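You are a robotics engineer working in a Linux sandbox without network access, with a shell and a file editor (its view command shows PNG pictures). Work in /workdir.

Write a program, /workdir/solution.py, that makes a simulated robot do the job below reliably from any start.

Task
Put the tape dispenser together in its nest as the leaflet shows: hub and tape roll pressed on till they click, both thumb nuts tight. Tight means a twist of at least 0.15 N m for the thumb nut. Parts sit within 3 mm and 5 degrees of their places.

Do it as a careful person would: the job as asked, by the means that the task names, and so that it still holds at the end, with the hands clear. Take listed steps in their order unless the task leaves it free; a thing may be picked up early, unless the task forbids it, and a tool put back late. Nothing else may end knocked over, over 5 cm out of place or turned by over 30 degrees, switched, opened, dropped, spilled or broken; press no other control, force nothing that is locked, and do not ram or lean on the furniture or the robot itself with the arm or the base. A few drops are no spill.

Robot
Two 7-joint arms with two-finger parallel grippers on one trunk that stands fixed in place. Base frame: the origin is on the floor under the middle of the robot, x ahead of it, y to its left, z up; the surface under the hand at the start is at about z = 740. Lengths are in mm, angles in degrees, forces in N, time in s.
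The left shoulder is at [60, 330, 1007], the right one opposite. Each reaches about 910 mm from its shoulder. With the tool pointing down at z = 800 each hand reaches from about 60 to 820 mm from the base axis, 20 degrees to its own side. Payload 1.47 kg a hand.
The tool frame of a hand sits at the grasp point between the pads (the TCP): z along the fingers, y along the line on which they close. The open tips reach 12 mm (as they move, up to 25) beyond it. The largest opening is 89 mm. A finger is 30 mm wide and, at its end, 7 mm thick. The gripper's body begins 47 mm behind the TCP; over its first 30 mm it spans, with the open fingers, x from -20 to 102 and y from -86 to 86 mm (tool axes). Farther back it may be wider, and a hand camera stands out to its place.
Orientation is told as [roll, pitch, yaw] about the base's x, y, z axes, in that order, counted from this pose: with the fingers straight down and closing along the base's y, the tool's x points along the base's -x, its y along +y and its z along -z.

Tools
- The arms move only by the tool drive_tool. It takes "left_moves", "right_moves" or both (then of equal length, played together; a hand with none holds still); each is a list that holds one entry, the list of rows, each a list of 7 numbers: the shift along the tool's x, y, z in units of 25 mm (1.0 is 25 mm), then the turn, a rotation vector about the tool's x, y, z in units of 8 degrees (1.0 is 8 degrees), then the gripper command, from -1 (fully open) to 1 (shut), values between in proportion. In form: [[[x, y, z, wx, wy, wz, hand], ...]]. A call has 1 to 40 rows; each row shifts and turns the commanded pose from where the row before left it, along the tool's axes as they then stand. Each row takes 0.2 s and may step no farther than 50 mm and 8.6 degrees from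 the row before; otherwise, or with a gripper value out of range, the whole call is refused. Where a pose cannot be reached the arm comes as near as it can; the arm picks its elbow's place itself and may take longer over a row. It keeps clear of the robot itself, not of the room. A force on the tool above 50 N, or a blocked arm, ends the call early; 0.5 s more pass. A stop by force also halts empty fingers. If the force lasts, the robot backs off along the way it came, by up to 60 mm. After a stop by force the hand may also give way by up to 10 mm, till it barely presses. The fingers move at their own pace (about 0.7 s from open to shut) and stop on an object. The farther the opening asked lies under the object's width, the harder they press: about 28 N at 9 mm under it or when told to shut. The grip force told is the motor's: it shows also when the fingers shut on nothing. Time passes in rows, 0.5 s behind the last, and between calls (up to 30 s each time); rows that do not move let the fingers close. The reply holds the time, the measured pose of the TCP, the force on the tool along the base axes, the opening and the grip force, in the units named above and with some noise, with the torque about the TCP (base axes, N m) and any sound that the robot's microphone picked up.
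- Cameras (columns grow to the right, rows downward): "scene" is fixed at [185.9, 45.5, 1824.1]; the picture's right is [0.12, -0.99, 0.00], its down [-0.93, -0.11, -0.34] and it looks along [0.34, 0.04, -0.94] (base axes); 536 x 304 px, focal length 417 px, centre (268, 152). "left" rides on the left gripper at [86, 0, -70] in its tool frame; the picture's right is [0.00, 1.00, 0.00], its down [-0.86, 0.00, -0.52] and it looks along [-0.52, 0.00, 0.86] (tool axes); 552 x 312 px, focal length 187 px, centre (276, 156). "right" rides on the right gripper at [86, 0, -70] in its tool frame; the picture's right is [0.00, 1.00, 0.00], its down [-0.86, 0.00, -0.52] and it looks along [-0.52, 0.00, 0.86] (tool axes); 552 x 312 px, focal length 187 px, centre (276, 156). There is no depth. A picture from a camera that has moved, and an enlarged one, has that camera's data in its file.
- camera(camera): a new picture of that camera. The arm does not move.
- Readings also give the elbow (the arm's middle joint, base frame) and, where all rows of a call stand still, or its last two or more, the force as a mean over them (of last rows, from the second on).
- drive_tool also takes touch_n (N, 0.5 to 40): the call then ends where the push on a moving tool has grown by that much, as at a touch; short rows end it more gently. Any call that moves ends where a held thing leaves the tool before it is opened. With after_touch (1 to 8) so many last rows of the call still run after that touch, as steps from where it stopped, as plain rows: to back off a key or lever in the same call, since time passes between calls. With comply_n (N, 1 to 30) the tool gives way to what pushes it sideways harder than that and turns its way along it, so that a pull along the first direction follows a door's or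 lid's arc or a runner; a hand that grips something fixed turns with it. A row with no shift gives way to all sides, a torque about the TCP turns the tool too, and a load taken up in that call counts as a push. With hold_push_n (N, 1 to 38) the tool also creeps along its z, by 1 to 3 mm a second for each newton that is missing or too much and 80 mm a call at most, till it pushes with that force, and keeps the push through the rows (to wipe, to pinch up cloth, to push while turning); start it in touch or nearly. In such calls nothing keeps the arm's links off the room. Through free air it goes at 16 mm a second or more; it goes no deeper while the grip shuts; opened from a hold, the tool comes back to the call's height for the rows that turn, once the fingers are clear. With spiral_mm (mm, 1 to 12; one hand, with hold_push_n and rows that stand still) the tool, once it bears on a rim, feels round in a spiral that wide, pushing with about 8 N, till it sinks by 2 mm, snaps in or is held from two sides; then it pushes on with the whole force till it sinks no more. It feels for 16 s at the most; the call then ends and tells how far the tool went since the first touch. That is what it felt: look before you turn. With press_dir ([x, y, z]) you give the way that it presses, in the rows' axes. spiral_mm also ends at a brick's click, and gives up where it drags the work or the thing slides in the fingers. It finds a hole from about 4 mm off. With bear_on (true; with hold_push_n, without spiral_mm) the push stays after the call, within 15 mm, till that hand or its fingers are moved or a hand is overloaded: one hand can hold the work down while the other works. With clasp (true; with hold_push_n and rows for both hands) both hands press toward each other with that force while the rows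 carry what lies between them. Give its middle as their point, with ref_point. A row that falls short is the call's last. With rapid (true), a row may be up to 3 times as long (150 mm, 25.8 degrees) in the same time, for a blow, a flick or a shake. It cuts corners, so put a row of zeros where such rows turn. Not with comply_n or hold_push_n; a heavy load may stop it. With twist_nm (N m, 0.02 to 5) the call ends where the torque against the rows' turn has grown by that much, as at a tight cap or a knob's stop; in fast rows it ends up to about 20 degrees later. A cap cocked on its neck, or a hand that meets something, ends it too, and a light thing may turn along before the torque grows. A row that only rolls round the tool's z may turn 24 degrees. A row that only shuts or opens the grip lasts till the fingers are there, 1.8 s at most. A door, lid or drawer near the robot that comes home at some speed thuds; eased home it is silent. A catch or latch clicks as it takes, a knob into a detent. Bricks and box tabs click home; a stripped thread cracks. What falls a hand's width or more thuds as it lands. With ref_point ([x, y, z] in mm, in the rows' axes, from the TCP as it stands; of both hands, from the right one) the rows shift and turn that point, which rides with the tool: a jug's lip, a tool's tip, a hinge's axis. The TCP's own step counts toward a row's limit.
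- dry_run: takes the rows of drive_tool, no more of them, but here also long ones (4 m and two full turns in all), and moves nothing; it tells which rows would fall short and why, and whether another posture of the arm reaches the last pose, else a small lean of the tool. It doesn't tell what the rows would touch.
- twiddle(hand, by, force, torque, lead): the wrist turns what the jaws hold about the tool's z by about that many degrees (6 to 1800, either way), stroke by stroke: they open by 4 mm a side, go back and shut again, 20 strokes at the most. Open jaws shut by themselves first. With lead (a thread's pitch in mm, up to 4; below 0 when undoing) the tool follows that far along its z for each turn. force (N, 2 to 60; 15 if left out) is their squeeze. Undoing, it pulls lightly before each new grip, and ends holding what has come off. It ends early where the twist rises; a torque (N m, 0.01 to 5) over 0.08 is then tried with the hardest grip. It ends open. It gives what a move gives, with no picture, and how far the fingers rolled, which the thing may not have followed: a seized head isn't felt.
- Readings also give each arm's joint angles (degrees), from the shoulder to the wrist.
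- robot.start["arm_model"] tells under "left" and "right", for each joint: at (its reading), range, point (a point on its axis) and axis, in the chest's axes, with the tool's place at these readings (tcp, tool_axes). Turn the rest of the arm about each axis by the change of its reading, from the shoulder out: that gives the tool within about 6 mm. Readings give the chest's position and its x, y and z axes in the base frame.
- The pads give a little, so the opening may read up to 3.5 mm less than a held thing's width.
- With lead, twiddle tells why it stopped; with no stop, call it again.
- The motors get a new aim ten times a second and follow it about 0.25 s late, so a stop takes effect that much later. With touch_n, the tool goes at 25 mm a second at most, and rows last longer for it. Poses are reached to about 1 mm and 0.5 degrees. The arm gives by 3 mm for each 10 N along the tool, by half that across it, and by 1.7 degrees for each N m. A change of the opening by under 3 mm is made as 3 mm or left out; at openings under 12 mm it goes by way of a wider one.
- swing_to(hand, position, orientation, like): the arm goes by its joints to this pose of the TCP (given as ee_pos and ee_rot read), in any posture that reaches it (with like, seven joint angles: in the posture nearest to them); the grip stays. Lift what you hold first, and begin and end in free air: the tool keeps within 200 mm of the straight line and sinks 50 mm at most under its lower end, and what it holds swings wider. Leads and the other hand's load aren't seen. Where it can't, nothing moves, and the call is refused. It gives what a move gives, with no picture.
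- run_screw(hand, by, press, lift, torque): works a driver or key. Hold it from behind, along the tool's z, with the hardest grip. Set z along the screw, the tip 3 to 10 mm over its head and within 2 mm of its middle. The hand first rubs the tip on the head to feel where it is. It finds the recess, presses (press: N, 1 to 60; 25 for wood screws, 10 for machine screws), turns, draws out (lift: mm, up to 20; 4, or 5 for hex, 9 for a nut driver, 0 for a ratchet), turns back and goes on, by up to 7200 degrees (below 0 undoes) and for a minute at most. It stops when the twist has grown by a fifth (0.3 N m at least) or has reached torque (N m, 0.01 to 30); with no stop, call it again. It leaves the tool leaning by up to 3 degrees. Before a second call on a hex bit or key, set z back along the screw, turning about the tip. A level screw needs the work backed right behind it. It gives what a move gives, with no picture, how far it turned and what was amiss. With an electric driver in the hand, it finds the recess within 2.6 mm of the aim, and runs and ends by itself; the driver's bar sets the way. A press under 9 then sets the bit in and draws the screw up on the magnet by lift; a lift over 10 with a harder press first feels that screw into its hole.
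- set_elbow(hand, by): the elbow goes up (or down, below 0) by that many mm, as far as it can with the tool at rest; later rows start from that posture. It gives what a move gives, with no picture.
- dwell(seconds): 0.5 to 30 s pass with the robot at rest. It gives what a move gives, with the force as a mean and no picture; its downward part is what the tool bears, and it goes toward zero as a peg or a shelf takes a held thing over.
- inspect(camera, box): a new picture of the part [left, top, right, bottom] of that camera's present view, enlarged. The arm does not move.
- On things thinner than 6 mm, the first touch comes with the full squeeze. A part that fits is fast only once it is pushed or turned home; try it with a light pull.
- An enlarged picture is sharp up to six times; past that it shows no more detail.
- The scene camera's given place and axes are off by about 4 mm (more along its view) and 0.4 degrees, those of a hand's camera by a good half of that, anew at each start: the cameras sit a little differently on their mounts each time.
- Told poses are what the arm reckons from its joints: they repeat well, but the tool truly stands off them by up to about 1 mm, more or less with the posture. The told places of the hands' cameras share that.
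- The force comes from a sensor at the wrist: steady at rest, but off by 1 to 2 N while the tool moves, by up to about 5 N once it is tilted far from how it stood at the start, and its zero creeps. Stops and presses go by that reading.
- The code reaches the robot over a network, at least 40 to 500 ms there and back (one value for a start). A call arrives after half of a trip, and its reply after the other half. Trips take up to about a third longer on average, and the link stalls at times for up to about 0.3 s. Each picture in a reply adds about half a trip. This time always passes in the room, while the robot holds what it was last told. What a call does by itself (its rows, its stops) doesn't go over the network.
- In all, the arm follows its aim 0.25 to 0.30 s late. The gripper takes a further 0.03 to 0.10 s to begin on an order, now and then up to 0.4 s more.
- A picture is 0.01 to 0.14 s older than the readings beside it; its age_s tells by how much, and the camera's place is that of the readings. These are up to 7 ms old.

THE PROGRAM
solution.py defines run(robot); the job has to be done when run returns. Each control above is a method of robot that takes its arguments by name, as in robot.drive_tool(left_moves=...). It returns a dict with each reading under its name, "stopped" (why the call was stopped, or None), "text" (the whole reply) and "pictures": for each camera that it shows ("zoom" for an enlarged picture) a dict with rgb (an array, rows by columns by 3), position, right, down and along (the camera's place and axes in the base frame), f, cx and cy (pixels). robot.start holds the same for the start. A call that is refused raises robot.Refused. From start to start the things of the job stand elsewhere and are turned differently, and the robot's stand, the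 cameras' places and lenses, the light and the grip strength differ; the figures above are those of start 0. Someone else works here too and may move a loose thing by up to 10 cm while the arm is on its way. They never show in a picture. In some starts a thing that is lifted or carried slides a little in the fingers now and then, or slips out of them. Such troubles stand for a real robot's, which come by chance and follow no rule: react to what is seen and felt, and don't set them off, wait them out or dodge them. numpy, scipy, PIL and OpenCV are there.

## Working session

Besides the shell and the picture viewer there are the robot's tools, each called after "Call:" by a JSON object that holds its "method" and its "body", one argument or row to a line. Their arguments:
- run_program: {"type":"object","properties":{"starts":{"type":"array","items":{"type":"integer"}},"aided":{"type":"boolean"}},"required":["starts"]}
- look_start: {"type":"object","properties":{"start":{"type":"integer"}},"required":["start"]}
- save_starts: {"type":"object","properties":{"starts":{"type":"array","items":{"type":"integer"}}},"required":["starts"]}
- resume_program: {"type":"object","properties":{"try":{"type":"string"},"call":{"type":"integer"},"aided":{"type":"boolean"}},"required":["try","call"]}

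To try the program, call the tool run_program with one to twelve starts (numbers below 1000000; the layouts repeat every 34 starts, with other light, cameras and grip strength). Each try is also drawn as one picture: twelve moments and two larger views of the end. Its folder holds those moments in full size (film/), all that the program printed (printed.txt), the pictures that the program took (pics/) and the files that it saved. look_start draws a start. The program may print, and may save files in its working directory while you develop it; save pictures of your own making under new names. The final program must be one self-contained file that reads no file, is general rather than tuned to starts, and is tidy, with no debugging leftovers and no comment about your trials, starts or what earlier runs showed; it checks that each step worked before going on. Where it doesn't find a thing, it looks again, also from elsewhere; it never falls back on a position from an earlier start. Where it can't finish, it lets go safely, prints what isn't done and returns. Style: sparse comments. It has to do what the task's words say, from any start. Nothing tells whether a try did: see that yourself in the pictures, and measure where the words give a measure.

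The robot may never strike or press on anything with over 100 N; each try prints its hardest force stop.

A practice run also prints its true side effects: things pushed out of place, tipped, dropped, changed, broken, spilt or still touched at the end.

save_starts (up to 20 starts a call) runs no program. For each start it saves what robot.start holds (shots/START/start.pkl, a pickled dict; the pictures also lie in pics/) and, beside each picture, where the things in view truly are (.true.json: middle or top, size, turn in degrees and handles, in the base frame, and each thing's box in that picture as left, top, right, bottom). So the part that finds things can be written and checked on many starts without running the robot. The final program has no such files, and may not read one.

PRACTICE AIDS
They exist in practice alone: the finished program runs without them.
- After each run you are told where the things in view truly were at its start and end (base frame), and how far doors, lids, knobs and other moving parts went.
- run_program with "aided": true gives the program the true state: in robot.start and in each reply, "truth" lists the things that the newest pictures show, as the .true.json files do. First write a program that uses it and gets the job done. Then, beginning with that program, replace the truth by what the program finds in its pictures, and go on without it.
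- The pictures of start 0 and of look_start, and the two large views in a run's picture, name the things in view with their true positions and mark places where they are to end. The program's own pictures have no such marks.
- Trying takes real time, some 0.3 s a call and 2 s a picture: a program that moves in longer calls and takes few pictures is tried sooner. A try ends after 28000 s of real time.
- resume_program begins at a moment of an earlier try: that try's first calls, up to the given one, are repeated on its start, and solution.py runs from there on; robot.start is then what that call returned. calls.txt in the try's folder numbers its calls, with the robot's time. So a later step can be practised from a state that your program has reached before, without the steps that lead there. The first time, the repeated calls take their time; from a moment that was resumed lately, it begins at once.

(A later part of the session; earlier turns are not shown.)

```bash
cd /workdir; cat src/b_parts.py src/d_arm.py src/z_dev.py
```

```text
# ---------------------------------------------------------------- the dispenser

TABLE_Z = 740.0
STUD_A, STUD_B, PIN, STOP_PIN = (-78, -33), (-43, 41), (-54, -45), (-26, 55)
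STUD_TOP = 73
FRAME_OUTLINE = np.vstack([[(15.9, 43.2), (-26.25, 58.6), (-48.2, 49.9), (-77.4, 25.2), (-98.2, -5.5), (-88.5, -37.0),
                            (-84.75, -42.6), (-55.1, -52.1), (8.1, -45.2)], arc(46.1, -66, 58, 11)])
FRAME_WALL = [(-95.5, -8.2), (-85.3, 4.5), (-75.5, 22.75), (-56.3, 38.7),
              (-59.0, 41.0), (-77.3, 24.7), (-87.2, 7.1), (-98.4, -6.0)]
PLATE_OUTLINE = np.array([(-31.7, -9.8), (-19.9, -19.7), (-20.8, -40.9), (-16.0, -45.7), (-8.2, -45.7),
                          (3.8, -35.8), (9.7, -20.0), (10.8, -3.5), (16.0, 17.6), (31.9, 33.5),
                          (30.9, 43.3), (24.3, 47.2), (16.4, 44.3), (-10.9, 21.0), (-21.1, 2.8)])
PLATE_HOLES = ((-12.0, -36.7), (23.0, 37.3))
COVER_AXIS, COVER_EYE = (0, -38), (-43, 3)
FRAME_IN_NEST = flat_pose(25.07, -4.91, 12)


def tube(z0, z1, outer, inner, at=(0, 0)):
    return z0, z1, circle(outer, at), circle(inner, at)


def face(z, *loops):
    return Shape((z - 0.1, z, *loops))


LIGHT, DARK, PLAIN = 1, -1, 0
UPRIGHT, ON_SIDE, ON_BACK, ON_HEAD = np.eye(3), turn((0, 90, 0)), turn((-90, 0, 0)), turn((0, 180, 0))
ARCHED, ON_END = (turn((90, 0, 0)) @ turn((0, 0, angle)) for angle in (7.7, 100))


class Kind:
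    """A kind of thing. `body` is its bulk and `patch` what shows in its colour. `marks` are the outlines that
    fix its pose, each with what lies inside it: a colour, or LIGHT, DARK or PLAIN for a bare edge. It looks the
    same every `turns` degrees (0 if round), and `falls` are the ways it lies after a fall."""

    def __init__(self, name, colour, body, marks=None, patch=None, turns=0, falls=()):
        self.name, self.colour, self.body, self.turns = name, colour, body, turns
        self.rests = [UPRIGHT, *falls]
        self.patch = patch or body
        self.marks = marks or [(self.patch, colour)]
        low, high = body.corners.min(0), body.corners.max(0)
        self.middle, self.height = (low + high) / 2, high[2]
        self.radius = np.linalg.norm(body.corners - self.middle, axis=1).max()
        self.flip = pose(self.height * UP, turn((0, 180, 0)))

    def lying(self, rest, at, yaw):
        """Its pose on the table, turned by `rest` and then by `yaw`, with its middle over `at`."""
        R = turn(yaw * UP) @ rest
        return pose((*(at - R @ self.middle)[:2], TABLE_Z - (self.body.corners @ R[2]).min()), R)

    def sunk(self, T):
        """How far it would reach below the table's top at pose T."""
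        return TABLE_Z - apply(T, self.body.corners)[:, 2].min()

    def rest_at(self, T):
        return max(self.rests, key=lambda rest: rest[2] @ T[2, :3]) if toppled(T) else UPRIGHT

    def marks_at(self, T):
        return self.marks[:1] if toppled(T) else self.marks


BOARD = box(-99.9, 99.9, -79.9, 79.9)
RIM = [grown(FRAME_OUTLINE, by) + FRAME_IN_NEST[:2, 3] for by in (11.1, 0.7)]
NEST = Kind("nest", "wood", Shape((0, 12, BOARD), (12, 17, *RIM)), turns=360,
            marks=[(face(12, BOARD), "wood")], patch=face(12, BOARD, RIM[0]) + face(12, RIM[1]))
REST = Kind("plate rest", "wood", turns=180,
            body=Shape((0, 4, box(-30, 30, -45, 45)), (4, 14, box(-30, 30, -26, -18)), (4, 14, box(-30, 30, 18, 26))))

FRAME_PLASTIC = Shape((5, 57, FRAME_WALL), (5, 41, circle(5, n=12)), (5, 20, circle(2.5, STOP_PIN, 8)))
FRAME_STEEL = Shape((5, 55, circle(2.5, PIN, 12)),
                    *[(5, z, circle(r, at, 12)) for at in (STUD_A, STUD_B) for z, r in ((57, 4), (STUD_TOP, 3))])
FRAME = Kind("frame", "orange", Shape((0, 5, FRAME_OUTLINE)) + FRAME_PLASTIC + FRAME_STEEL, turns=360,
             patch=Shape((0, 5, FRAME_OUTLINE)) + FRAME_PLASTIC)
NESTED_FRAME_MARKS = [(face(5, FRAME_OUTLINE) + FRAME_PLASTIC, LIGHT)]

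HUB_STEPS = ((0, 2, 42.1), (2, 32, 37.3), (32, 35, 36.5), (35, 38, 35.7))
HUB = Kind("hub", "orange", Shape(*[tube(*step, 34) for step in HUB_STEPS], (0, 38, circle(10))),
           marks=[(Shape(*[(z0, z1, circle(r)) for z0, z1, r in HUB_STEPS]), "orange"), (face(38, circle(33.95)), DARK),
                  (face(37.8, circle(9.85)), LIGHT), (face(36.9, circle(5.15)), DARK)])
TAPE = Kind("tape roll", "yellow", Shape(tube(0, 48, 49.4, 38)), patch=face(48, circle(49.2), circle(40.7)),
            marks=[(face(48, circle(49.2)), PLAIN), (face(48, circle(40.7)), PLAIN)],
            falls=[turn((0, 15, 0)), turn((0, 32, 0))])
SLEEVE = Kind("guide sleeve", "grey", Shape((0, 50, circle(6.5))), patch=face(50, circle(7)), falls=[ON_SIDE],
              marks=[(Shape((0.5, 49.5, circle(6.45))), PLAIN), (face(50, circle(6.15)), LIGHT),
                     (face(50, circle(3.93)), DARK)])
ROLLER = Kind("rubber roller", "grey", Shape((0, 50, circle(14))), falls=[ON_SIDE],
              marks=[(Shape((0.4, 49.7, circle(13.95))), PLAIN), (face(48.8, circle(4.32)), DARK)])
COVER_WALL = np.vstack([arc(56, 23.5, 130.7, 20, COVER_AXIS), arc(53.2, 130.7, 23.5, 20, COVER_AXIS)])
COVER = Kind("palm cover", "blue", Shape((0, 50, COVER_WALL), (0, 50, circle(7.35, COVER_EYE))), turns=360,
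             falls=[ON_BACK, ARCHED])
RIB_MIDDLE, RIB_HEADING = (-3.0, 0.5), 64.7
RIB = apply(flat_pose(*RIB_MIDDLE, 0, RIB_HEADING), np.c_[box(-15, 15, -6, 6), np.zeros(4)])[:, :2]
PLATE = Kind("side plate", "blue", Shape((0, 4, PLATE_OUTLINE), (4, 13, RIB)), turns=360,
             marks=[(Shape((0.4, 3.8, PLATE_OUTLINE), (3.8, 12, RIB)), "blue"),
                    (Shape(*[(3.7, 3.8, circle(3.6, hole)) for hole in PLATE_HOLES]), PLAIN)])
NUT = Kind("thumb nut", "grey", Shape((0, 12, circle(11.5))), falls=[ON_SIDE],
           marks=[(Shape((2.2, 11.4, circle(11.4))), PLAIN), (face(12, circle(3.2)), DARK)])
NUT_COLLAR = [(face(12, circle(8)), PLAIN)]  # shows only on a nut that lies upside down
PLATE_AT = np.subtract(STUD_A, PLATE_HOLES[0])
ASSEMBLED_MARKS = [(Shape((57.4, 60.8, PLATE_OUTLINE + PLATE_AT), (60.8, 69, RIB + PLATE_AT)), "blue"),
                   (face(55.7, circle(49.2)), PLAIN), (face(55.7, circle(40.7)), PLAIN)]
LEAFLET_WIDTH = 420
LEAFLET = np.array([(0.48 * z - 2, y, z) for z in steps(0, 270, 8)
                    for y in steps(-LEAFLET_WIDTH / 2 - 5, LEAFLET_WIDTH / 2 + 5, 8)])
KINDS = (NEST, REST, FRAME, HUB, TAPE, SLEEVE, ROLLER, COVER, PLATE, NUT)


# ---------------------------------------------------------------- arms

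OPEN = 89.0
FINGERS_DOWN = np.diag([-1.0, 1.0, -1.0])


class Trouble(Exception):
    """A step did not go as it should, and may be tried again."""


class Lost(Exception):
    """The job can't go on."""


def tip_reach(gap):
    """How far the fingertips stand beyond the TCP; they swing on 55 mm links."""
    return np.sqrt(55 ** 2 - (35.5 - (OPEN - gap) / 2) ** 2) - 30


def hand_boxes(gap):
    """The hand as boxes (x0, x1, y0, y1, z0, z1) in the tool frame, the fingers first."""
    tip, y = tip_reach(gap), gap / 2
    finger = [(-15, 15, y, y + 7.5, tip - 20, tip), (-15, 15, y, y + 12, tip - 45, tip - 20),
              (-19, 19, y, y + 32, -70, tip - 45)]
    mirrored = [(x0, x1, -y1, -y0, z0, z1) for x0, x1, y0, y1, z0, z1 in finger]
    knuckle = 53 + 0.4 * gap
    return np.array(finger + mirrored + [(-25, 25, -52, 52, -80, -47), (-12, 12, -knuckle, knuckle, -72, tip - 54),
                                         (30, 104, -17, 17, -125, -65), (-53, 45, -56, 56, -300, -77)], float)


def clearance(T, gap, points):
    """The least distance from the hand at pose T to any of the points."""
    P = apply(inv(T), points)
    boxes = hand_boxes(gap)
    outside = np.maximum(np.maximum(boxes[:, None, ::2] - P, P - boxes[:, None, 1::2]), 0)
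    return np.sqrt((outside ** 2).sum(2).min(initial=1e6)) if lowest(T, gap) > TABLE_Z + 0.5 else 0.0


def lowest(T, gap):
    """The height of the hand's lowest point."""
    boxes = hand_boxes(gap)
    return T[2, 3] + np.minimum(boxes[:, ::2] * T[2, :3], boxes[:, 1::2] * T[2, :3]).sum(1).min()


def pointing_down(p, yaw, tilt=0.0):
    """A tool pose with the camera toward `yaw`; `tilt` swings the fingers toward the camera's side."""
    return pose(p, turn((0, 0, yaw + 180)) @ FINGERS_DOWN @ turn((0, tilt, 0)))


def tilt_of(T):
    return 180 - lean(T)


def straightened(T):
    """The nearest tool pose with the fingers straight down."""
    return pose(T[:3, 3], turn(unit(np.cross(UP, T[:3, 2])) * tilt_of(T)) @ T[:3, :3])


class Arm:
    def __init__(self, robot, side):
        self.robot, self.side, self.sign = robot, side, 1 if side == "left" else -1
        self.model = {key: np.array(robot.start["arm_model"][side][key], float)
                      for key in ("at", "point", "axis", "tcp", "tool_axes")}
        self.chest = pose(robot.start["chest position"], np.array(robot.start["chest axes"], float).T)
        self.shoulder = apply(self.chest, self.model["point"][0])
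        self.heard, self.load, self.held, self.balked = "", None, None, []
        self.read(robot.start)
        self.aim, self.asked_gap = self.tool, OPEN
        picture = robot.start["pictures"][side]
        self.eye = inv(self.tool) @ camera_pose(picture)
        self.f, self.picture_size = picture["f"], np.array(picture["rgb"].shape[1::-1])
        self.white, self.mount = white_point(picture), np.zeros(6)
        self.home = pointing_down((380, 450 * self.sign, TABLE_Z + 300), 0)

    def read(self, reply):
        def own(name):
            return np.array(reply[f"{self.side}_{name}"], float)
        R = Rotation.from_euler("xyz", own("ee_rot"), degrees=True).as_matrix() @ FINGERS_DOWN
        self.tool, self.gap, self.joints = pose(own("ee_pos"), R), float(own("finger_gap")), own("joint angles")
        self.force, self.stopped = own("contact_force"), reply.get("stopped")
        self.heard += str(reply.get("heard") or "")

    def outward(self, T):
        away = T[:3, 3] - self.shoulder
        return unit(away - T[:3, 2] * (away @ T[:3, 2]))

    def roll(self, T):
        """The last joint's angle at pose T, counter-clockwise from above."""
        return heading(self.outward(T) @ T[:3, :3])

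    def reaches(self, T):
        """Whether the arm takes pose T with its elbow and wrist well bent, clear of the other arm."""
        wrist = T[:3, 3] - 247 * T[:3, 2] - 76 * self.outward(T) - self.shoulder
        span, out = np.linalg.norm(wrist), np.hypot(*wrist[:2])
        if span > 640 or out < 150 or abs(self.roll(T)) > 150 or T[1, 3] * self.sign < -200:
            return False
        slope = np.arctan2(wrist[2], out) - np.arccos((351 ** 2 + span ** 2 - 298 ** 2) / (702 * span)) - 0.22
        pointing = np.arctan2(T[2, 2], T[:2, 2] @ wrist[:2] / out)
        return np.degrees(slope - pointing) > 8

    def posture(self, T):
        """Joint angles for pose T with the elbow straight up."""
        def miss(x):
            tool = pose(self.model["tcp"], self.model["tool_axes"].T)
            changes = np.insert(x, 2, 0) - self.model["at"]
            for point, axis, change in reversed(list(zip(self.model["point"], self.model["axis"], changes))):
                tool = pose(point, turn(axis * change)) @ pose(-point) @ tool
            off = inv(T) @ self.chest @ tool
            return np.r_[off[:3, 3], 5 * turn_vector(off[:3, :3])]
        way = self.model["axis"][0][2]
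        guess = [way * heading(T[:3, 3] - self.shoulder), 20, 100, 0, 60, -way * self.roll(T)]
        return np.insert(least_squares(miss, guess).x, 2, 0)

    def swing(self, T):
        angles = Rotation.from_matrix(T[:3, :3] @ FINGERS_DOWN).as_euler("xyz", degrees=True)
        self.read(self.robot.swing_to(hand=self.side, position=T[:3, 3].tolist(), orientation=angles.tolist(),
                                      like=self.posture(T).tolist()))
        self.aim = self.tool if self.stopped else T

    def play(self, poses, **options):
        """Drives through the poses, one a row. Tells whether they all ran."""
        for first in range(0, len(poses), 40):
            rows = []
            for T in poses[first:first + 40]:
                step, self.aim = inv(self.aim) @ T, T
                rows.append(np.r_[step[:3, 3] / 25, turn_vector(step[:3, :3]) / 8, 1 - 2 * self.asked_gap / OPEN])
            self.read(self.robot.drive_tool(**{f"{self.side}_moves": [np.array(rows).tolist()]}, **options))
            if self.stopped:
                self.aim = self.tool
                return False
        return True

    def line(self, A, B, stride=48.0):
        """Poses from A to B that start and end gently and turn the way the wrist can."""
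        yaw = self.roll(B) - self.roll(A) + heading(B[:3, 3] - self.shoulder) - heading(A[:3, 3] - self.shoulder)
        yaw += turn_vector(turn(-yaw * UP) @ B[:3, :3] @ A[:3, :3].T)[2]
        rest, shift = turn_vector(turn(-yaw * UP) @ B[:3, :3] @ A[:3, :3].T), B[:3, 3] - A[:3, 3]
        length = max(np.linalg.norm(shift) / stride, np.linalg.norm(yaw * UP + rest) / 8.4)
        paces = [0.25]
        while sum(paces) < length:
            paces.insert(len(paces) // 2, 0.55 if len(paces) < 3 else 1.0)
        return [pose(A[:3, 3] + t * shift, turn(t * yaw * UP) @ turn(t * rest) @ A[:3, :3])
                for t in np.cumsum(paces) / sum(paces)]

    def move(self, *goals, stride=48.0, **options):
        poses = [T for A, B in zip((self.aim,) + goals, goals) for T in self.line(A, B, stride)]
        if not self.play(poses + poses[-1:], **options):
            raise Trouble(f"the {self.side} arm was stopped: {self.stopped}")
        if np.linalg.norm(self.tool[:3, 3] - self.aim[:3, 3]) > 8:
            self.aim = self.tool
            raise Trouble(f"the {self.side} arm fell short")

    def lower(self, T):
        """Goes down among the things, slowly enough to stop at a touch."""
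        self.move(T, touch_n=10)

    def settle(self, T):
        """Comes down to T in steps, each of which takes out what the one before missed by."""
        offset = np.zeros(3)
        for go, rise in ((self.lower, 9), (self.move, 6), (self.move, 3), (self.move, 0)):
            go(pose(offset + rise * UP) @ T)
            miss = (T[:3, 3] - self.tool[:3, 3]) * (1, 1, 0)
            offset += 0.7 * miss
        note("settled", miss, offset)

    def feel(self, shift, force=4.0, stride=4.0):
        """Shifts the tool till it touches something. Tells whether it got all the way."""
        return self.play(self.line(self.aim, pose(shift) @ self.aim, stride), touch_n=force)

    def spiral(self):
        """Presses down lightly and feels round till the load sinks in."""
        self.play([self.aim] * 10, hold_push_n=8, spiral_mm=4, press_dir=(-self.tool[2, :3]).tolist())
        self.aim = self.tool

    def withdraw(self, shift):
        """Backs out of a contact; the command may have run ahead of the tool there."""
        goal = pose(shift) @ self.tool
        for _ in range(3):
            self.play(self.line(self.aim, goal, 12) + [goal] * 2)
            if np.linalg.norm(self.tool[:3, 3] - goal[:3, 3]) < 1.5:
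                break
            self.aim = self.tool

    def steer(self, more, give, **push):
        """Pushes down by `more` newtons, at `give` mm for each, steering against the way the arm bends."""
        outward = self.outward(self.tool)
        shift = 0.2 * self.force * (1, 1, 0) - more * (0.27 * outward + give * UP)
        T = pose(self.aim[:3, 3] + shift, turn(0.06 * more * np.cross(UP, outward)) @ self.aim[:3, :3])
        return self.play(self.line(self.aim, T, 1.2) + [T] * 2, **push)

    def bear(self, force):
        """Brings the fingertips down on what lies close under them, with a light force."""
        force += self.force[2]
        if not self.feel(-8 * UP, 3, 1.5):
            for _ in range(2):
                self.steer(force - self.force[2], 0.55)

    def press(self, done):
        """Presses down ever harder till `done`."""
        start = self.aim
        for force in (8, 14, 20, 25, 30, 34, 38, 40, 42):
            push = {"hold_push_n": force, "bear_on": True} if force <= 38 else {}
            if not self.steer(force - self.force[2], 0 if push else 0.7, **push) or done():
                break
        self.play(self.line(self.aim, raised(start, 0.85 * max(self.force[2], 0)), 6))
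        self.aim = start

    def jaws(self, gap):
        self.asked_gap = float(np.clip(gap, 0, OPEN))
        self.play([self.aim])

    def look(self, at=None, covers=()):
        """A view from the hand's camera, enlarged on the points `at` if given."""
        if at is None:
            reply, name = self.robot.camera(camera=self.side), self.side
        else:
            Q, size = apply(inv(self.tool @ self.eye @ small_move(self.mount)), at), self.picture_size
            pixels = np.clip(Q[:, :2] / np.maximum(Q[:, 2:], 1) * self.f + size / 2, 0, size)
            half = size / 2 * np.clip(((np.ptp(pixels, axis=0) + 20) / size).max(), 1 / 6, 1)
            middle = np.clip((pixels.min(0) + pixels.max(0)) / 2, half, size - half)
            window = np.round(np.r_[middle - half, middle + half]).astype(int).tolist()
            reply, name = self.robot.inspect(camera=self.side, box=window), "zoom"
        picture = reply["pictures"][name]
        self.tool = camera_pose(picture) @ inv(self.eye)
        fingers = Shape(*[(z0, z1 + 1, box(x0 - 1, x1 + 1, y0 - 0.5, y1 + 2))
                          for x0, x1, y0, y1, z0, z1 in hand_boxes(self.gap)[:7]])
        return View(picture, self.white, self.mount, [(self.tool, fingers), *covers])


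import warnings; warnings.simplefilter("ignore")
import pickle as _pk, traceback as _tb, time as _time
_LOG, _NOTES, _TRUTH = [], [], {}
def _fmt(x):
    if isinstance(x, np.ndarray) and x.shape == (4, 4):
        return '<%.1f %.1f %.1f|%.1f %.1f %.1f>' % (*x[:3, 3], *Rotation.from_matrix(x[:3, :3]).as_euler('xyz', degrees=True))
    if isinstance(x, (np.ndarray, list, tuple)): return '[' + ' '.join(_fmt(y) for y in x) + ']'
    if isinstance(x, (float, np.floating)): return '%.2f' % x
    return str(x)
_init = View.__init__
def _init2(self, picture, white, *a, **k):
    _init(self, picture, white, *a, **k); self.picture = {**picture, 'white': white}
View.__init__ = _init2
def note(*a, views=None, items=(), **k):
    _LOG.append('# ' + ' '.join(_fmt(x) for x in a) + (' @%d' % len(_NOTES) if views else ''))
    if views:
        _NOTES.append(dict(tag=a[0], views=[(v.picture, v.mount.copy(), [(T, s.source) for T, s in v.covers]) for v in views],
                           items=[(T, kind.name) for T, kind in items], **k))
class _Spy:
    def __init__(s, r): s.r, s.start, s.Refused, s.n = r, r.start, r.Refused, 0
    def __getattr__(s, name):
        def call(**k):
            s.n += 1
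            a = ' '.join('%s=%s' % (q, len(v[0]) if q.endswith('moves') else _fmt(v)) for q, v in k.items())
            try: r = getattr(s.r, name)(**k)
            except s.Refused as e:
                _LOG.append('%d %s %s REFUSED %s' % (s.n, name, a, e)); raise
            h = k.get('hand') or k.get('camera') or ('left' if 'left_moves' in k else 'right')
            keys = set(r)
            extra = [l for l in r['text'].splitlines() if not l.startswith(('left joints allow', 'right joints allow', 'left_', 'right_', 't:', 'chest', 'truth', 'stops so far'))]
            extra = ['TOUCH' if 'changed by as much as was asked' in l else l for l in extra]
            _LOG.append('%d %s %s -> t=%s %s | %s' % (s.n, name, a, r.get('t'), ' '.join(str(r.get(h + '_' + q)).replace(' ', '') for q in ('ee_pos', 'ee_rot', 'contact_force', 'wrist_torque', 'finger_gap', 'joint angles')) if name not in ('inspect', 'camera') else '', ' / '.join(extra) if name not in ('inspect', 'camera') else ''))
            for t in r.get('truth') or []:
                key = (t['name'], tuple(t['centre']), t['tilt'], t['yaw'])
                if key not in _TRUTH:
                    _TRUTH[key] = 1; _LOG.append('  truth %s %s tilt %s yaw %s' % key)
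            return r
        return call
_run = run
def run(robot):
    t0 = _time.process_time()
    try: _run(_Spy(robot))
    except Exception:
        _LOG.append(_tb.format_exc()); print(_LOG[-1][-500:])
    _LOG.append('# cpu %.0f' % (_time.process_time() - t0))
    open('log.txt', 'w').write('\n'.join(_LOG) + '\n'); _pk.dump(_NOTES, open('notes.pkl', 'wb'))
```

View /workdir/start0/pics/000_scene.png

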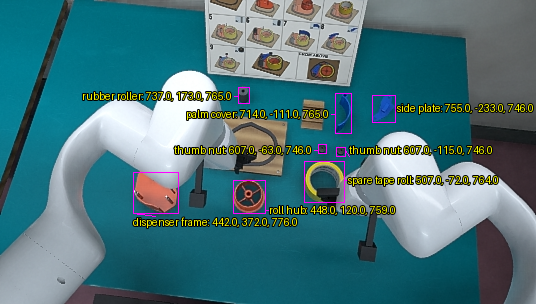

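```bash
cd /workdir; ls runs | tail -55 | tr '\n' ' '; echo; ls runs/088*; cat dev/head_y.py; cat dev/tail_true.py
```

```text
042_start184 043_start180 044_start180 045_start180 046_start180 047_start180 048_start180 049_start180 050_start180 051_start180 052_start180 053_start180 054_start180 055_start180 056_start180 057_start180 058_start180 059_start180 060_start180 061_start174 061_start176 061_start178 061_start180 062_start174 062_start175 062_start176 062_start177 062_start178 062_start179 063_start175 064_start180 065_start180 066_start180 067_start180 068_start180 069_start180 070_start180 071_start180 072_start180 073_start180 074_start180 075_start180 076_start180 077_start180 078_start180 079_start180 080_start180 081_start180 082_start180 083_start180 084_start180 085_start180 086_start180 087_start180 088_start180 
calls.txt
film
film.png
log.txt
notes.pkl
pics
printed.txt
solution.py
    job.leaflet = apply(flat_pose(815, 20, 740, 0), LEAFLET)
    A, B = job.parts[-2:]
    st = {'s': 0}
    def truth():
        arm, first = st['arm'], st['first']
        t = robot.camera(camera=arm.side)['truth']
        n = min((x for x in t if x['name'] == 'thumb nut'), key=lambda x: np.hypot(*(x['centre'][:2] - first[:2, 3])))
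        st['s'] += (st.get('y', n['yaw']) - n['yaw'] + 150) % 360 - 150; st['y'] = n['yaw']
        return '%d%s' % (st['s'], str([(x['tilt'], int(x['centre'][2]) - 800) for x in t if x['name'] == 'side plate']).replace(' ', '')[1:-1])
    def at(arm, nut, yaw, s=0, up=0):
        job.let_go(arm)
        T = pointing_down(apply(nut.pose, (4 + up + tip_reach(27)) * UP), yaw)
        job.travel(arm, job.aloft(T)); arm.asked_gap = 29; arm.settle(raised(T, 16)); arm.feel(-16 * UP)
        st.clear(); st.update(s=s, arm=arm, first=T); truth()
    def turn_by(n, step):
        arm, first = st['arm'], st['first']
        arm.jaws(0); o = []
        for i in range(n):
            arm.play([arm.aim @ flat_pose(0, 0, a / 360, a) for a in steps(0, step, 4 if abs(step) < 30 else 20)[1:]])
            tq = robot.dwell(seconds=0.5)[arm.side + '_wrist_torque'][2]
            o.append('%s:%d' % (truth(), round(100 * tq)))
        arm.jaws(27); arm.play([first @ flat_pose(0, 0, 0, a) for a in steps(n * step, 0, 22)]); print(*o)
    def plate_truth(a):
        return ' '.join('%s%d/%d' % (x['name'][0], x['tilt'], x['centre'][2] - 780) for x in robot.camera(camera=a.side)['truth'] if x['name'] in ('side plate', 'dispenser frame'))
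    def rib(moves):
        for arm in job.arms: job.let_go(arm)
        plate = job.plate
        plan = job.plan(plate, plate.pose, [plate.pose])
        a = plan.arm; grasp = plate.pose @ plan.hold
        job.travel(a, job.aloft(grasp)); a.asked_gap = 22; a.settle(raised(grasp, 16)); a.feel(-16 * UP); f0 = a.force; a.jaws(0)
        F = plate.pose @ flat_pose(*RIB_MIDDLE, 0, RIB_HEADING); G = a.aim
        for m in moves:
            T = F @ pose(m[:3], turn(m[3:] or (0, 0, 0))) @ inv(F) @ G
            a.play(a.line(a.aim, T, 2) + [T] * 2)
            print(m, np.round((a.force - f0) @ F[:3, :3], 1), plate_truth(a), end='; ')
        a.move(G); job.let_go(a, 8); print()
    def bear_by(push, angle=24, torque=0.3):
        arm, first = st['arm'], st['first']
        f0 = arm.force; arm.bear(push); before = truth(); arm.jaws(0); G = arm.aim; c = pose(first[:3, 3] + tip_reach(27) * first[:3, 2])
        free = arm.play([c @ flat_pose(0, 0, -a / 360, -a) @ inv(c) @ G for a in steps(0, angle, 2)], twist_nm=torque)
        tq = [l for l in _LOG if 'twist_nm' in l][-1].split('] [')[3].split(']')[0].split(',')[2]
        print('%s>%s%s %s %.0fN' % (before, truth(), '' if free else '!', tq, (arm.force - f0)[2]), end=' | ')
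        arm.jaws(27); arm.play(arm.line(arm.aim, first)); arm.aim = raised(arm.aim, 0.5 * (arm.tool - arm.aim)[2, 3])
    def push_by(push, n, step, torque=0.3):
        arm, first = st['arm'], st['first']
        f0 = arm.force; arm.jaws(0)
        for _ in range(3): arm.steer(push + f0[2] - arm.force[2], 0.4)
        print('[%s %.0fN dz %.1f]' % (truth(), (arm.force - f0)[2], arm.tool[2, 3] - first[2, 3]), end=' ')
        for i in range(n):
            free = arm.play([arm.aim @ flat_pose(0, 0, a / 360, a) for a in steps(0, step, 3)], twist_nm=torque)
            tq = [l for l in _LOG if 'twist_nm' in l][-1].split('] [')[3].split(']')[0].split(',')[2]
            print('%s%s %s %.0fN' % (truth(), '' if free else '!', tq, (arm.force - f0)[2]), end=' | ')
        print('dz %.1f' % (arm.tool[2, 3] - first[2, 3]))
        arm.steer(f0[2] - arm.force[2], 0.55); arm.jaws(27); arm.play(arm.line(arm.aim, first)); arm.aim = raised(arm.aim, 0.5 * (arm.tool - arm.aim)[2, 3])
    HP = np.vstack([list(product(steps(x0, x1, 12), steps(y0, y1, 12), steps(z0, z1, 12))) for x0, x1, y0, y1, z0, z1 in hand_boxes(0)])
    def finger_pose(p, yaw, lean_dir, tilt):
        R = turn(tilt * np.cross(UP, turn(lean_dir * UP)[:, 0])) @ pointing_down((0, 0, 0), yaw)[:3, :3]
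        c = np.array([(x, y, tip_reach(0)) for x in (-15, 15) for y in (-7, 7)]) @ R.T
        return pose(p - c[c[:, 2] < c[:, 2].min() + 0.1].mean(0), R)
    def hold(L, force, f0=np.zeros(3), side=np.zeros(3)):
        for _ in range(8):
            miss = force * UP + side - (L.force - f0)
            T = pose(-np.clip(0.22 * miss, -2, 2)) @ L.aim
            L.play(L.line(L.aim, T, 1) + [T] * 2)
        print('hold', np.round(L.force - f0, 1), np.round(L.tool[:3, 3], 1), truth())
    def side_cam(arm, target, h, d):
        eye = np.array(target) - d * np.array([np.cos(np.radians(h)), np.sin(np.radians(h)), 0])
        T = pointing_down(eye, h + 180, -38) @ pose(-arm.eye[:3, 3])
        arm.move(job.aloft(T)); arm.lower(T)

def _run(robot):
    job = Job(robot)
    play = Arm.play; st = {}
    def seen(arm):
        t = robot.camera(camera=arm.side).get('truth') or []
        n = min((x for x in t if x['name'] == 'thumb nut'), key=lambda x: np.hypot(*(x['centre'][:2] - arm.tool[:2, 3])))
        return n, [x['tilt'] for x in t if x['name'] == 'side plate']
    def play2(self, poses, **k):
        if 'twist_nm' in k and 'y' not in st:
            st.update(y=seen(self)[0]['yaw'], s=0)
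        r = play(self, poses, **k)
        if 'twist_nm' in k and st['nut'].turned > 1950:
            n, pl = seen(self)
            guess = st['s'] or st['nut'].turned
            st['s'] = guess + (st['y'] - n['yaw'] - guess + 90) % 360 - 90
            print('%d:%s%s' % (st['s'], pl[0] if pl else '', '' if r else '!'), end=' ')
        return r
    Arm.play = play2
    tighten = job.tighten
    def tighten2(nut):
        st.clear(); st['nut'] = nut; print('\nA' if nut.seat[1, 3] < 0 else '\nB', end=' '); tighten(nut)
    job.tighten = tighten2
    if SWAP(robot): job.parts[-2:] = job.parts[:-3:-1]
    try: job.do()
    except Lost as e: print(e)
```

```bash
cd /workdir; for r in runs/0{43,44,45,46,47,48,49,50,51,52,53,54,55,56,57,58,59,60,61,63,64,65,66,67,68}_*; do echo "== $r: $(head -c 300 $r/printed.txt | tr '\n' '|')"; done
```

```text
== runs/044_start180: {'name': 'thumb nut', 'centre': [632.0, 58.0, 819.0], 'size': [23.0, 23.0, 12.0], 'yaw': -116.0, 'tilt': 0, 'foot_top_z': [813.0, 825.0]}|shut -74.1 0.02 22.4  (-116.0, 819.0) [-90.0, -93.0, -90.0]|27.6|t -91.9 0.12 22.4  (-134.0, 819.0) [-90.0, -94.0, -90.0]|s -93.7 0.15 22.4  (-136.0, 819.0) [-91.
== runs/045_start180: {'name': 'thumb nut', 'centre': [632.0, 58.0, 819.0], 'size': [23.0, 23.0, 12.0], 'yaw': -116.0, 'tilt': 0, 'foot_top_z': [813.0, 825.0]}|shut -74.1 0.01 22.4   (-116.0, 819.0) [-90.0, -93.0, -90.0]|s -83.5 0.11 22.4   (-125.0, 819.0) [-91.0, -94.0, -91.0]|s -93.7 0.12 22.4   (-135.0, 819.0) [-91.0,
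== runs/046_start180: grip 27.8 -107.0|8:2 16:4 24:3 26:24 26:16 26:20 26:30 [0.9, 1.7, -0.6]|26:23 26:18 26:41 26:29 26:20 26:25 26:34 [-0.3, 0.5, -0.6]|26:23 26:19 26:39 26:28 26:19 26:24 26:35 [-0.3, 0.8, -0.7]|26:22 26:17 26:38 26:29 26:20 26:25 26:33 [-0.5, 0.7, -0.8]|26:21 26:20 26:39 26:30 26:19 26:25 26:34 [-0.2,
== runs/047_start180: grip 27.7 21.0|80.0 0.03|88:1 96:3 104:4 112:4 120:3 127:6 135:6 143:13 151:9 159:11 167:14 175:15 181:14 188:14 196:8 [-0.1, -0.3, -0.6]|203:17 209:22 212:19 215:18 216:13 217:17 221:20 225:14 227:18 228:16 229:18 232:23 234:26 236:9 238:11 [0.0, -0.4, -0.7]|239:21 241:23 247:0 254:11 261:10 270:6 
== runs/048_start180: 
== runs/049_start180: (2,16,8,24)0 grip 27.7 21.0|[{'name': 'side plate', 'centre': [594.0, 81.0, 816.0], 'size': [64.0, 91.0, 13.0], 'yaw': -90.0, 'tilt': 2, 'foot_top_z': [808.0, 824.0]}]|(2,15,7,23)80 0.03|87:0 (2,15,7,24)95:3 103:4 111:4 119:5 (2,16,7,24)127:8 135:7 (3,16,7,24)143:10 151:12 (3,16,7,25)159:12 167:13 (
== runs/050_start180: True 790.1218329210499|True 791.080002576376|False 791.080002576376|the left arm fell short|
== runs/051_start180: True 790.2355924546309|True 791.0797275092907|False 791.0797275092907|the left arm fell short|
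== runs/052_start180: [{'name': 'dispenser frame', 'centre': [594.0, 42.0, 788.0], 'size': [144.0, 110.0, 73.0], 'yaw': -90.0, 'tilt': 0, 'foot_top_z': [752.0, 825.0]}, {'name': 'side plate', 'centre': [594.0, 81.0, 815.0], 'size': [64.0, 91.0, 13.0], 'yaw': -90.0, 'tilt': 5, 'foot_top_z': [805.0, 826.0]}, {'name': 'thum
== runs/053_start180: 5 [-1.8  0.7  4.2] 846.8 [(4, [594.0, 81.0, 815.0], [806.0, 825.0])]|10 [-4.7 -1.4 10.1] 846.8 [(3, [594.0, 81.0, 815.0], [806.0, 825.0])]|20 [-7.3 -4.1 20.6] 846.8 [(2, [595.0, 83.0, 816.0], [808.0, 824.0])]|30 [-10.3  -5.6  30.4] 846.8 [(1, [596.0, 83.0, 816.0], [809.0, 823.0])]|[(5, [594.0, 81.0,
== runs/054_start180: 
== runs/055_start180: (1,16,8,23)0 grip 27.7 109.0|(1,16,8,24)81 -0.02|(1,16,8,23)88:3 96:2 104:3 (2,16,8,24)112:2 (2,16,7,24)120:3 128:3 (3,16,7,24)136:1 144:2 (3,16,6,25)152:1 160:0 168:2 (4,16,6,25)176:0 (4,16,7,26)184:3 192:3 200:2 [-2.7, -0.5, -1.6]|(3,16,8,25)208:2 216:3 224:3 (4,16,8,25)232:3 (4,17,8,27)240:1 248:
== runs/056_start180: [(0,88),(1,16)]0 grip 27.7 109.0 [631.5  57.7 841.8]|pre [(0,89),(2,16)]121:2 [(0,88),(4,17)]241:1|6 [(0,89),(4,17)]313:25 [(0,88),(4,17)]321:11 [(0,88),(4,18)]329:17 332:24 [(0,88),(4,17)]335:25 [(0,89),(4,17)]338:26|24 [(0,88),(4,17)]339:30 340:27 341:25 [(0,89),(4,17)]343:21 345:15 [(0,88),(4,17)
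== runs/057_start180: [(0,88),(1,16)]0 grip 27.7 109.0 [631.5  57.7 841.8]|24 [(0,89),(2,16)]121:-3 [(0,88),(4,17)]241:-1 312:27 315:24 [(0,89),(4,17)]318:23 [(0,88),(4,17)]321:7 324:15 326:16 [(0,89),(4,17)]328:15 [(0,88),(4,18)]330:20|329|
== runs/058_start180: [(0,88),(1,16)]0 grip 27.7 109.0 [631.5  57.7 841.8]|pre [(0,89),(2,16)]121:-3 [(0,88),(4,17)]241:-1|314 [0.01, -0.09, 0.21] [-0.4, -0.3, -0.8] None|[(0,88),(4,18)]330 [-0.05, -0.07, 0.22] [0.0, -2.4, -0.4] None|[(0,88),(4,17)]335 [-0.04, -0.06, 0.27] [0.1, -2.3, -0.5] None|340 [-0.01, -0.06, 0.34] 
== runs/059_start180: [(0,88),(4,17)]0 grip 28.0 104.0 [631.4  58.1 842.2]|5 0.3  | 9 0.32  | [(0,89),(4,17)]12 0.27  | [(0,88),(4,17)]13 0.24  | 15 0.19  | 17 0.08  | [(0,89),(4,17)]19 0.18  | 21 0.18  | [(0,88),(4,17)]23 0.2  | 25 0.24  | 25|
== runs/060_start180: [(0,88),(4,17)]0 grip 28.0 79.0 [631.4  58.1 841.6]|[(0,89),(4,17)]-3:-21 -4:-18 -4:-18 [(0,88),(4,17)]-5:-15 -6:-16 -6:-10 -6:-15 -7:-17 -8:-23 -9:-27 -10:-24 [(0,89),(4,17)]-11:-22 [(0,89),(4,18)]-12:-22 -13:-16 -13:-21 -14:-18 -15:-16 -15:-15 -16:-12 -16:-9 [(0,89),(5,18)]-16:-17 -17:-26 -18:-22 
== runs/061_start174: yaw0 -23.0 0-144:24 288-432:23 576-720:22 1008-1152:21 1297-1441:20 1729-1873:19 2017-2149:18! 2149-2155:19! 2155-2160:18! 2160-2161:18! 2161-2161:18! 2161-2160:18! yaw1 -23.0|yaw0 1.0 0-144:24 433-577:23 720-864:22 1153-1297:21 1728-1873:20 1873-2017:19 2017-2148:19! 2148-2155:19! 2155-2160:19! 216
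== runs/061_start176: yaw0 39.0 0-144:24 287-432:23 576-720:22 1008-1152:21 1296-1440:20 1728-1872:19 2016-2152:19! 2152-2157:19! 2157-2160:18! 2160-2159:18! 2159-2159:18! 2159-2160:18! yaw1 39.0|yaw0 -78.0 0-144:24 431-575:23 719-864:22 1152-1296:21 1440-1584:20 1872-2016:19 2016-2151:19! 2151-2155:19! 2161-2159:19! yaw
== runs/061_start178: yaw0 2.0 0-144:24 288-432:23 721-865:22 1009-1153:21 1441-1586:20 1730-1874:19 2017-2146:18! 2146-2155:18! 2155-2161:19 2161-2161:18! 2161-2160:18! 2160-2160:18! yaw1 2.0|yaw0 -144.0 0-144:24 432-576:23 721-865:22 1153-1297:21 1442-1586:20 1873-2017:19 2017-2156:19! 2156-2159:19! 2161-2160:19! yaw1 
== runs/061_start180: yaw0 -137.0 0-144:24 289-433:23 577-721:22 1009-1154:21 1297-1441:20 1729-1873:19 2017-2155:18! 2155-2159:19! 2159-2161:18 2161-2160:18! 2160-2160:18! 2160-2160:18! yaw1 -137.0|yaw0 -136.0 0-144:24 432-576:23 720-863:22 1152-1296:21 1440-1584:20 1871-2015:19 2015-2156:19! 2156-2160:19! 2161-2159:19!
== runs/063_start175: [(0,88),(4,15)]0 grip 27.5 179.0 [556.   95.  841.6]|A 2:18 2:18 2:17 2:16 2:16 2:16 2:19 2:19|1|
== runs/064_start180: 119(2,16):-1|149(3,16):-2 179(3,16):-1 209(3,16):-2|5 [-0.4 -0.4  5.4] 1.3 209(2,15) |15 [-3.8 -3.2 15.3] 1.1 209(1,16) |209(3,16)|217(3,16):-1 225(3,16):-2 233(4,16):0 241(4,17):1 249(4,17):4 257(4,17):3 265(4,17):4 273(4,17):6|
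== runs/065_start180: 119(2,16):-2|239(4,18):2|270(4,17):4 286(4,18):6|5 [-2.3 -1.4  5.1] 1.4 285(2,16) |10 [-3.2 -2.3  9.6] 1.3 285(2,16) |15 [-5.1 -2.5 15.3] 1.7 285(1,16) |22 [-5.6 -3.1 21.9] 1.6 285(1,16) |30 [-6.6 -3.3 29.5] 1.8 284(2,16) |284(4,18)|292(4,17):12 299(4,17):9 307(4,17):11 310(4,17):11 312(4,17):11 313
== runs/066_start180: 119(2,15):-2|127(3,15):1 135(3,15):3 143(3,15):7 151(2,15):0 159(2,15):2|touch [ 0.3 -0.4 -0.8] [-0.6 -0.4  0.1] 158(2,15)|push [ 0.9  2.1 -2.2] [-2.   0.1  9.3] 158(2,15)|turn [ 1.5  1.  -0.8] [-1.9 -1.4  9.8] 22.9 False 171(1,16)|open [ 1.6  1.2 -0.4] [-0.4  0.1 -0.8]|171(2,15):6 176(2,15):6 183(2
== runs/067_start180: 120(2,15):-4|140(3,15):2 160(3,15):5 171(4,15):7 186(4,15):7|push [ 1.2  1.3 -5.2] [-2.9 -1.  12.2] 186(2,15) turn [ 1.6  0.2 -4.1] [-2.5 -1.7 12. ] 22.9 False 211(1,16) 211(4,15):12 212(4,15):11|push [ 1.2  2.  -5.2] [-4.  -1.7 11.3] 212(1,15) turn [ 1.8  0.8 -4. ] [-3.3 -2.3 11.5] 23.1 False 236(1
== runs/068_start180: 165(3,15) 827.7 [631.1, 57.9, 841.3] ['fingers rolled: 151.0', 'strokes: 3', 'stopped: the twist at the wrist rose to the torque asked for']|181(4,15) 840.4 [631.0, 57.1, 840.8] ['fingers rolled: 10.0', 'strokes: 2', 'stopped: the twist at the wrist rose to the torque asked for']|220(4,15) 860.8 [63
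```

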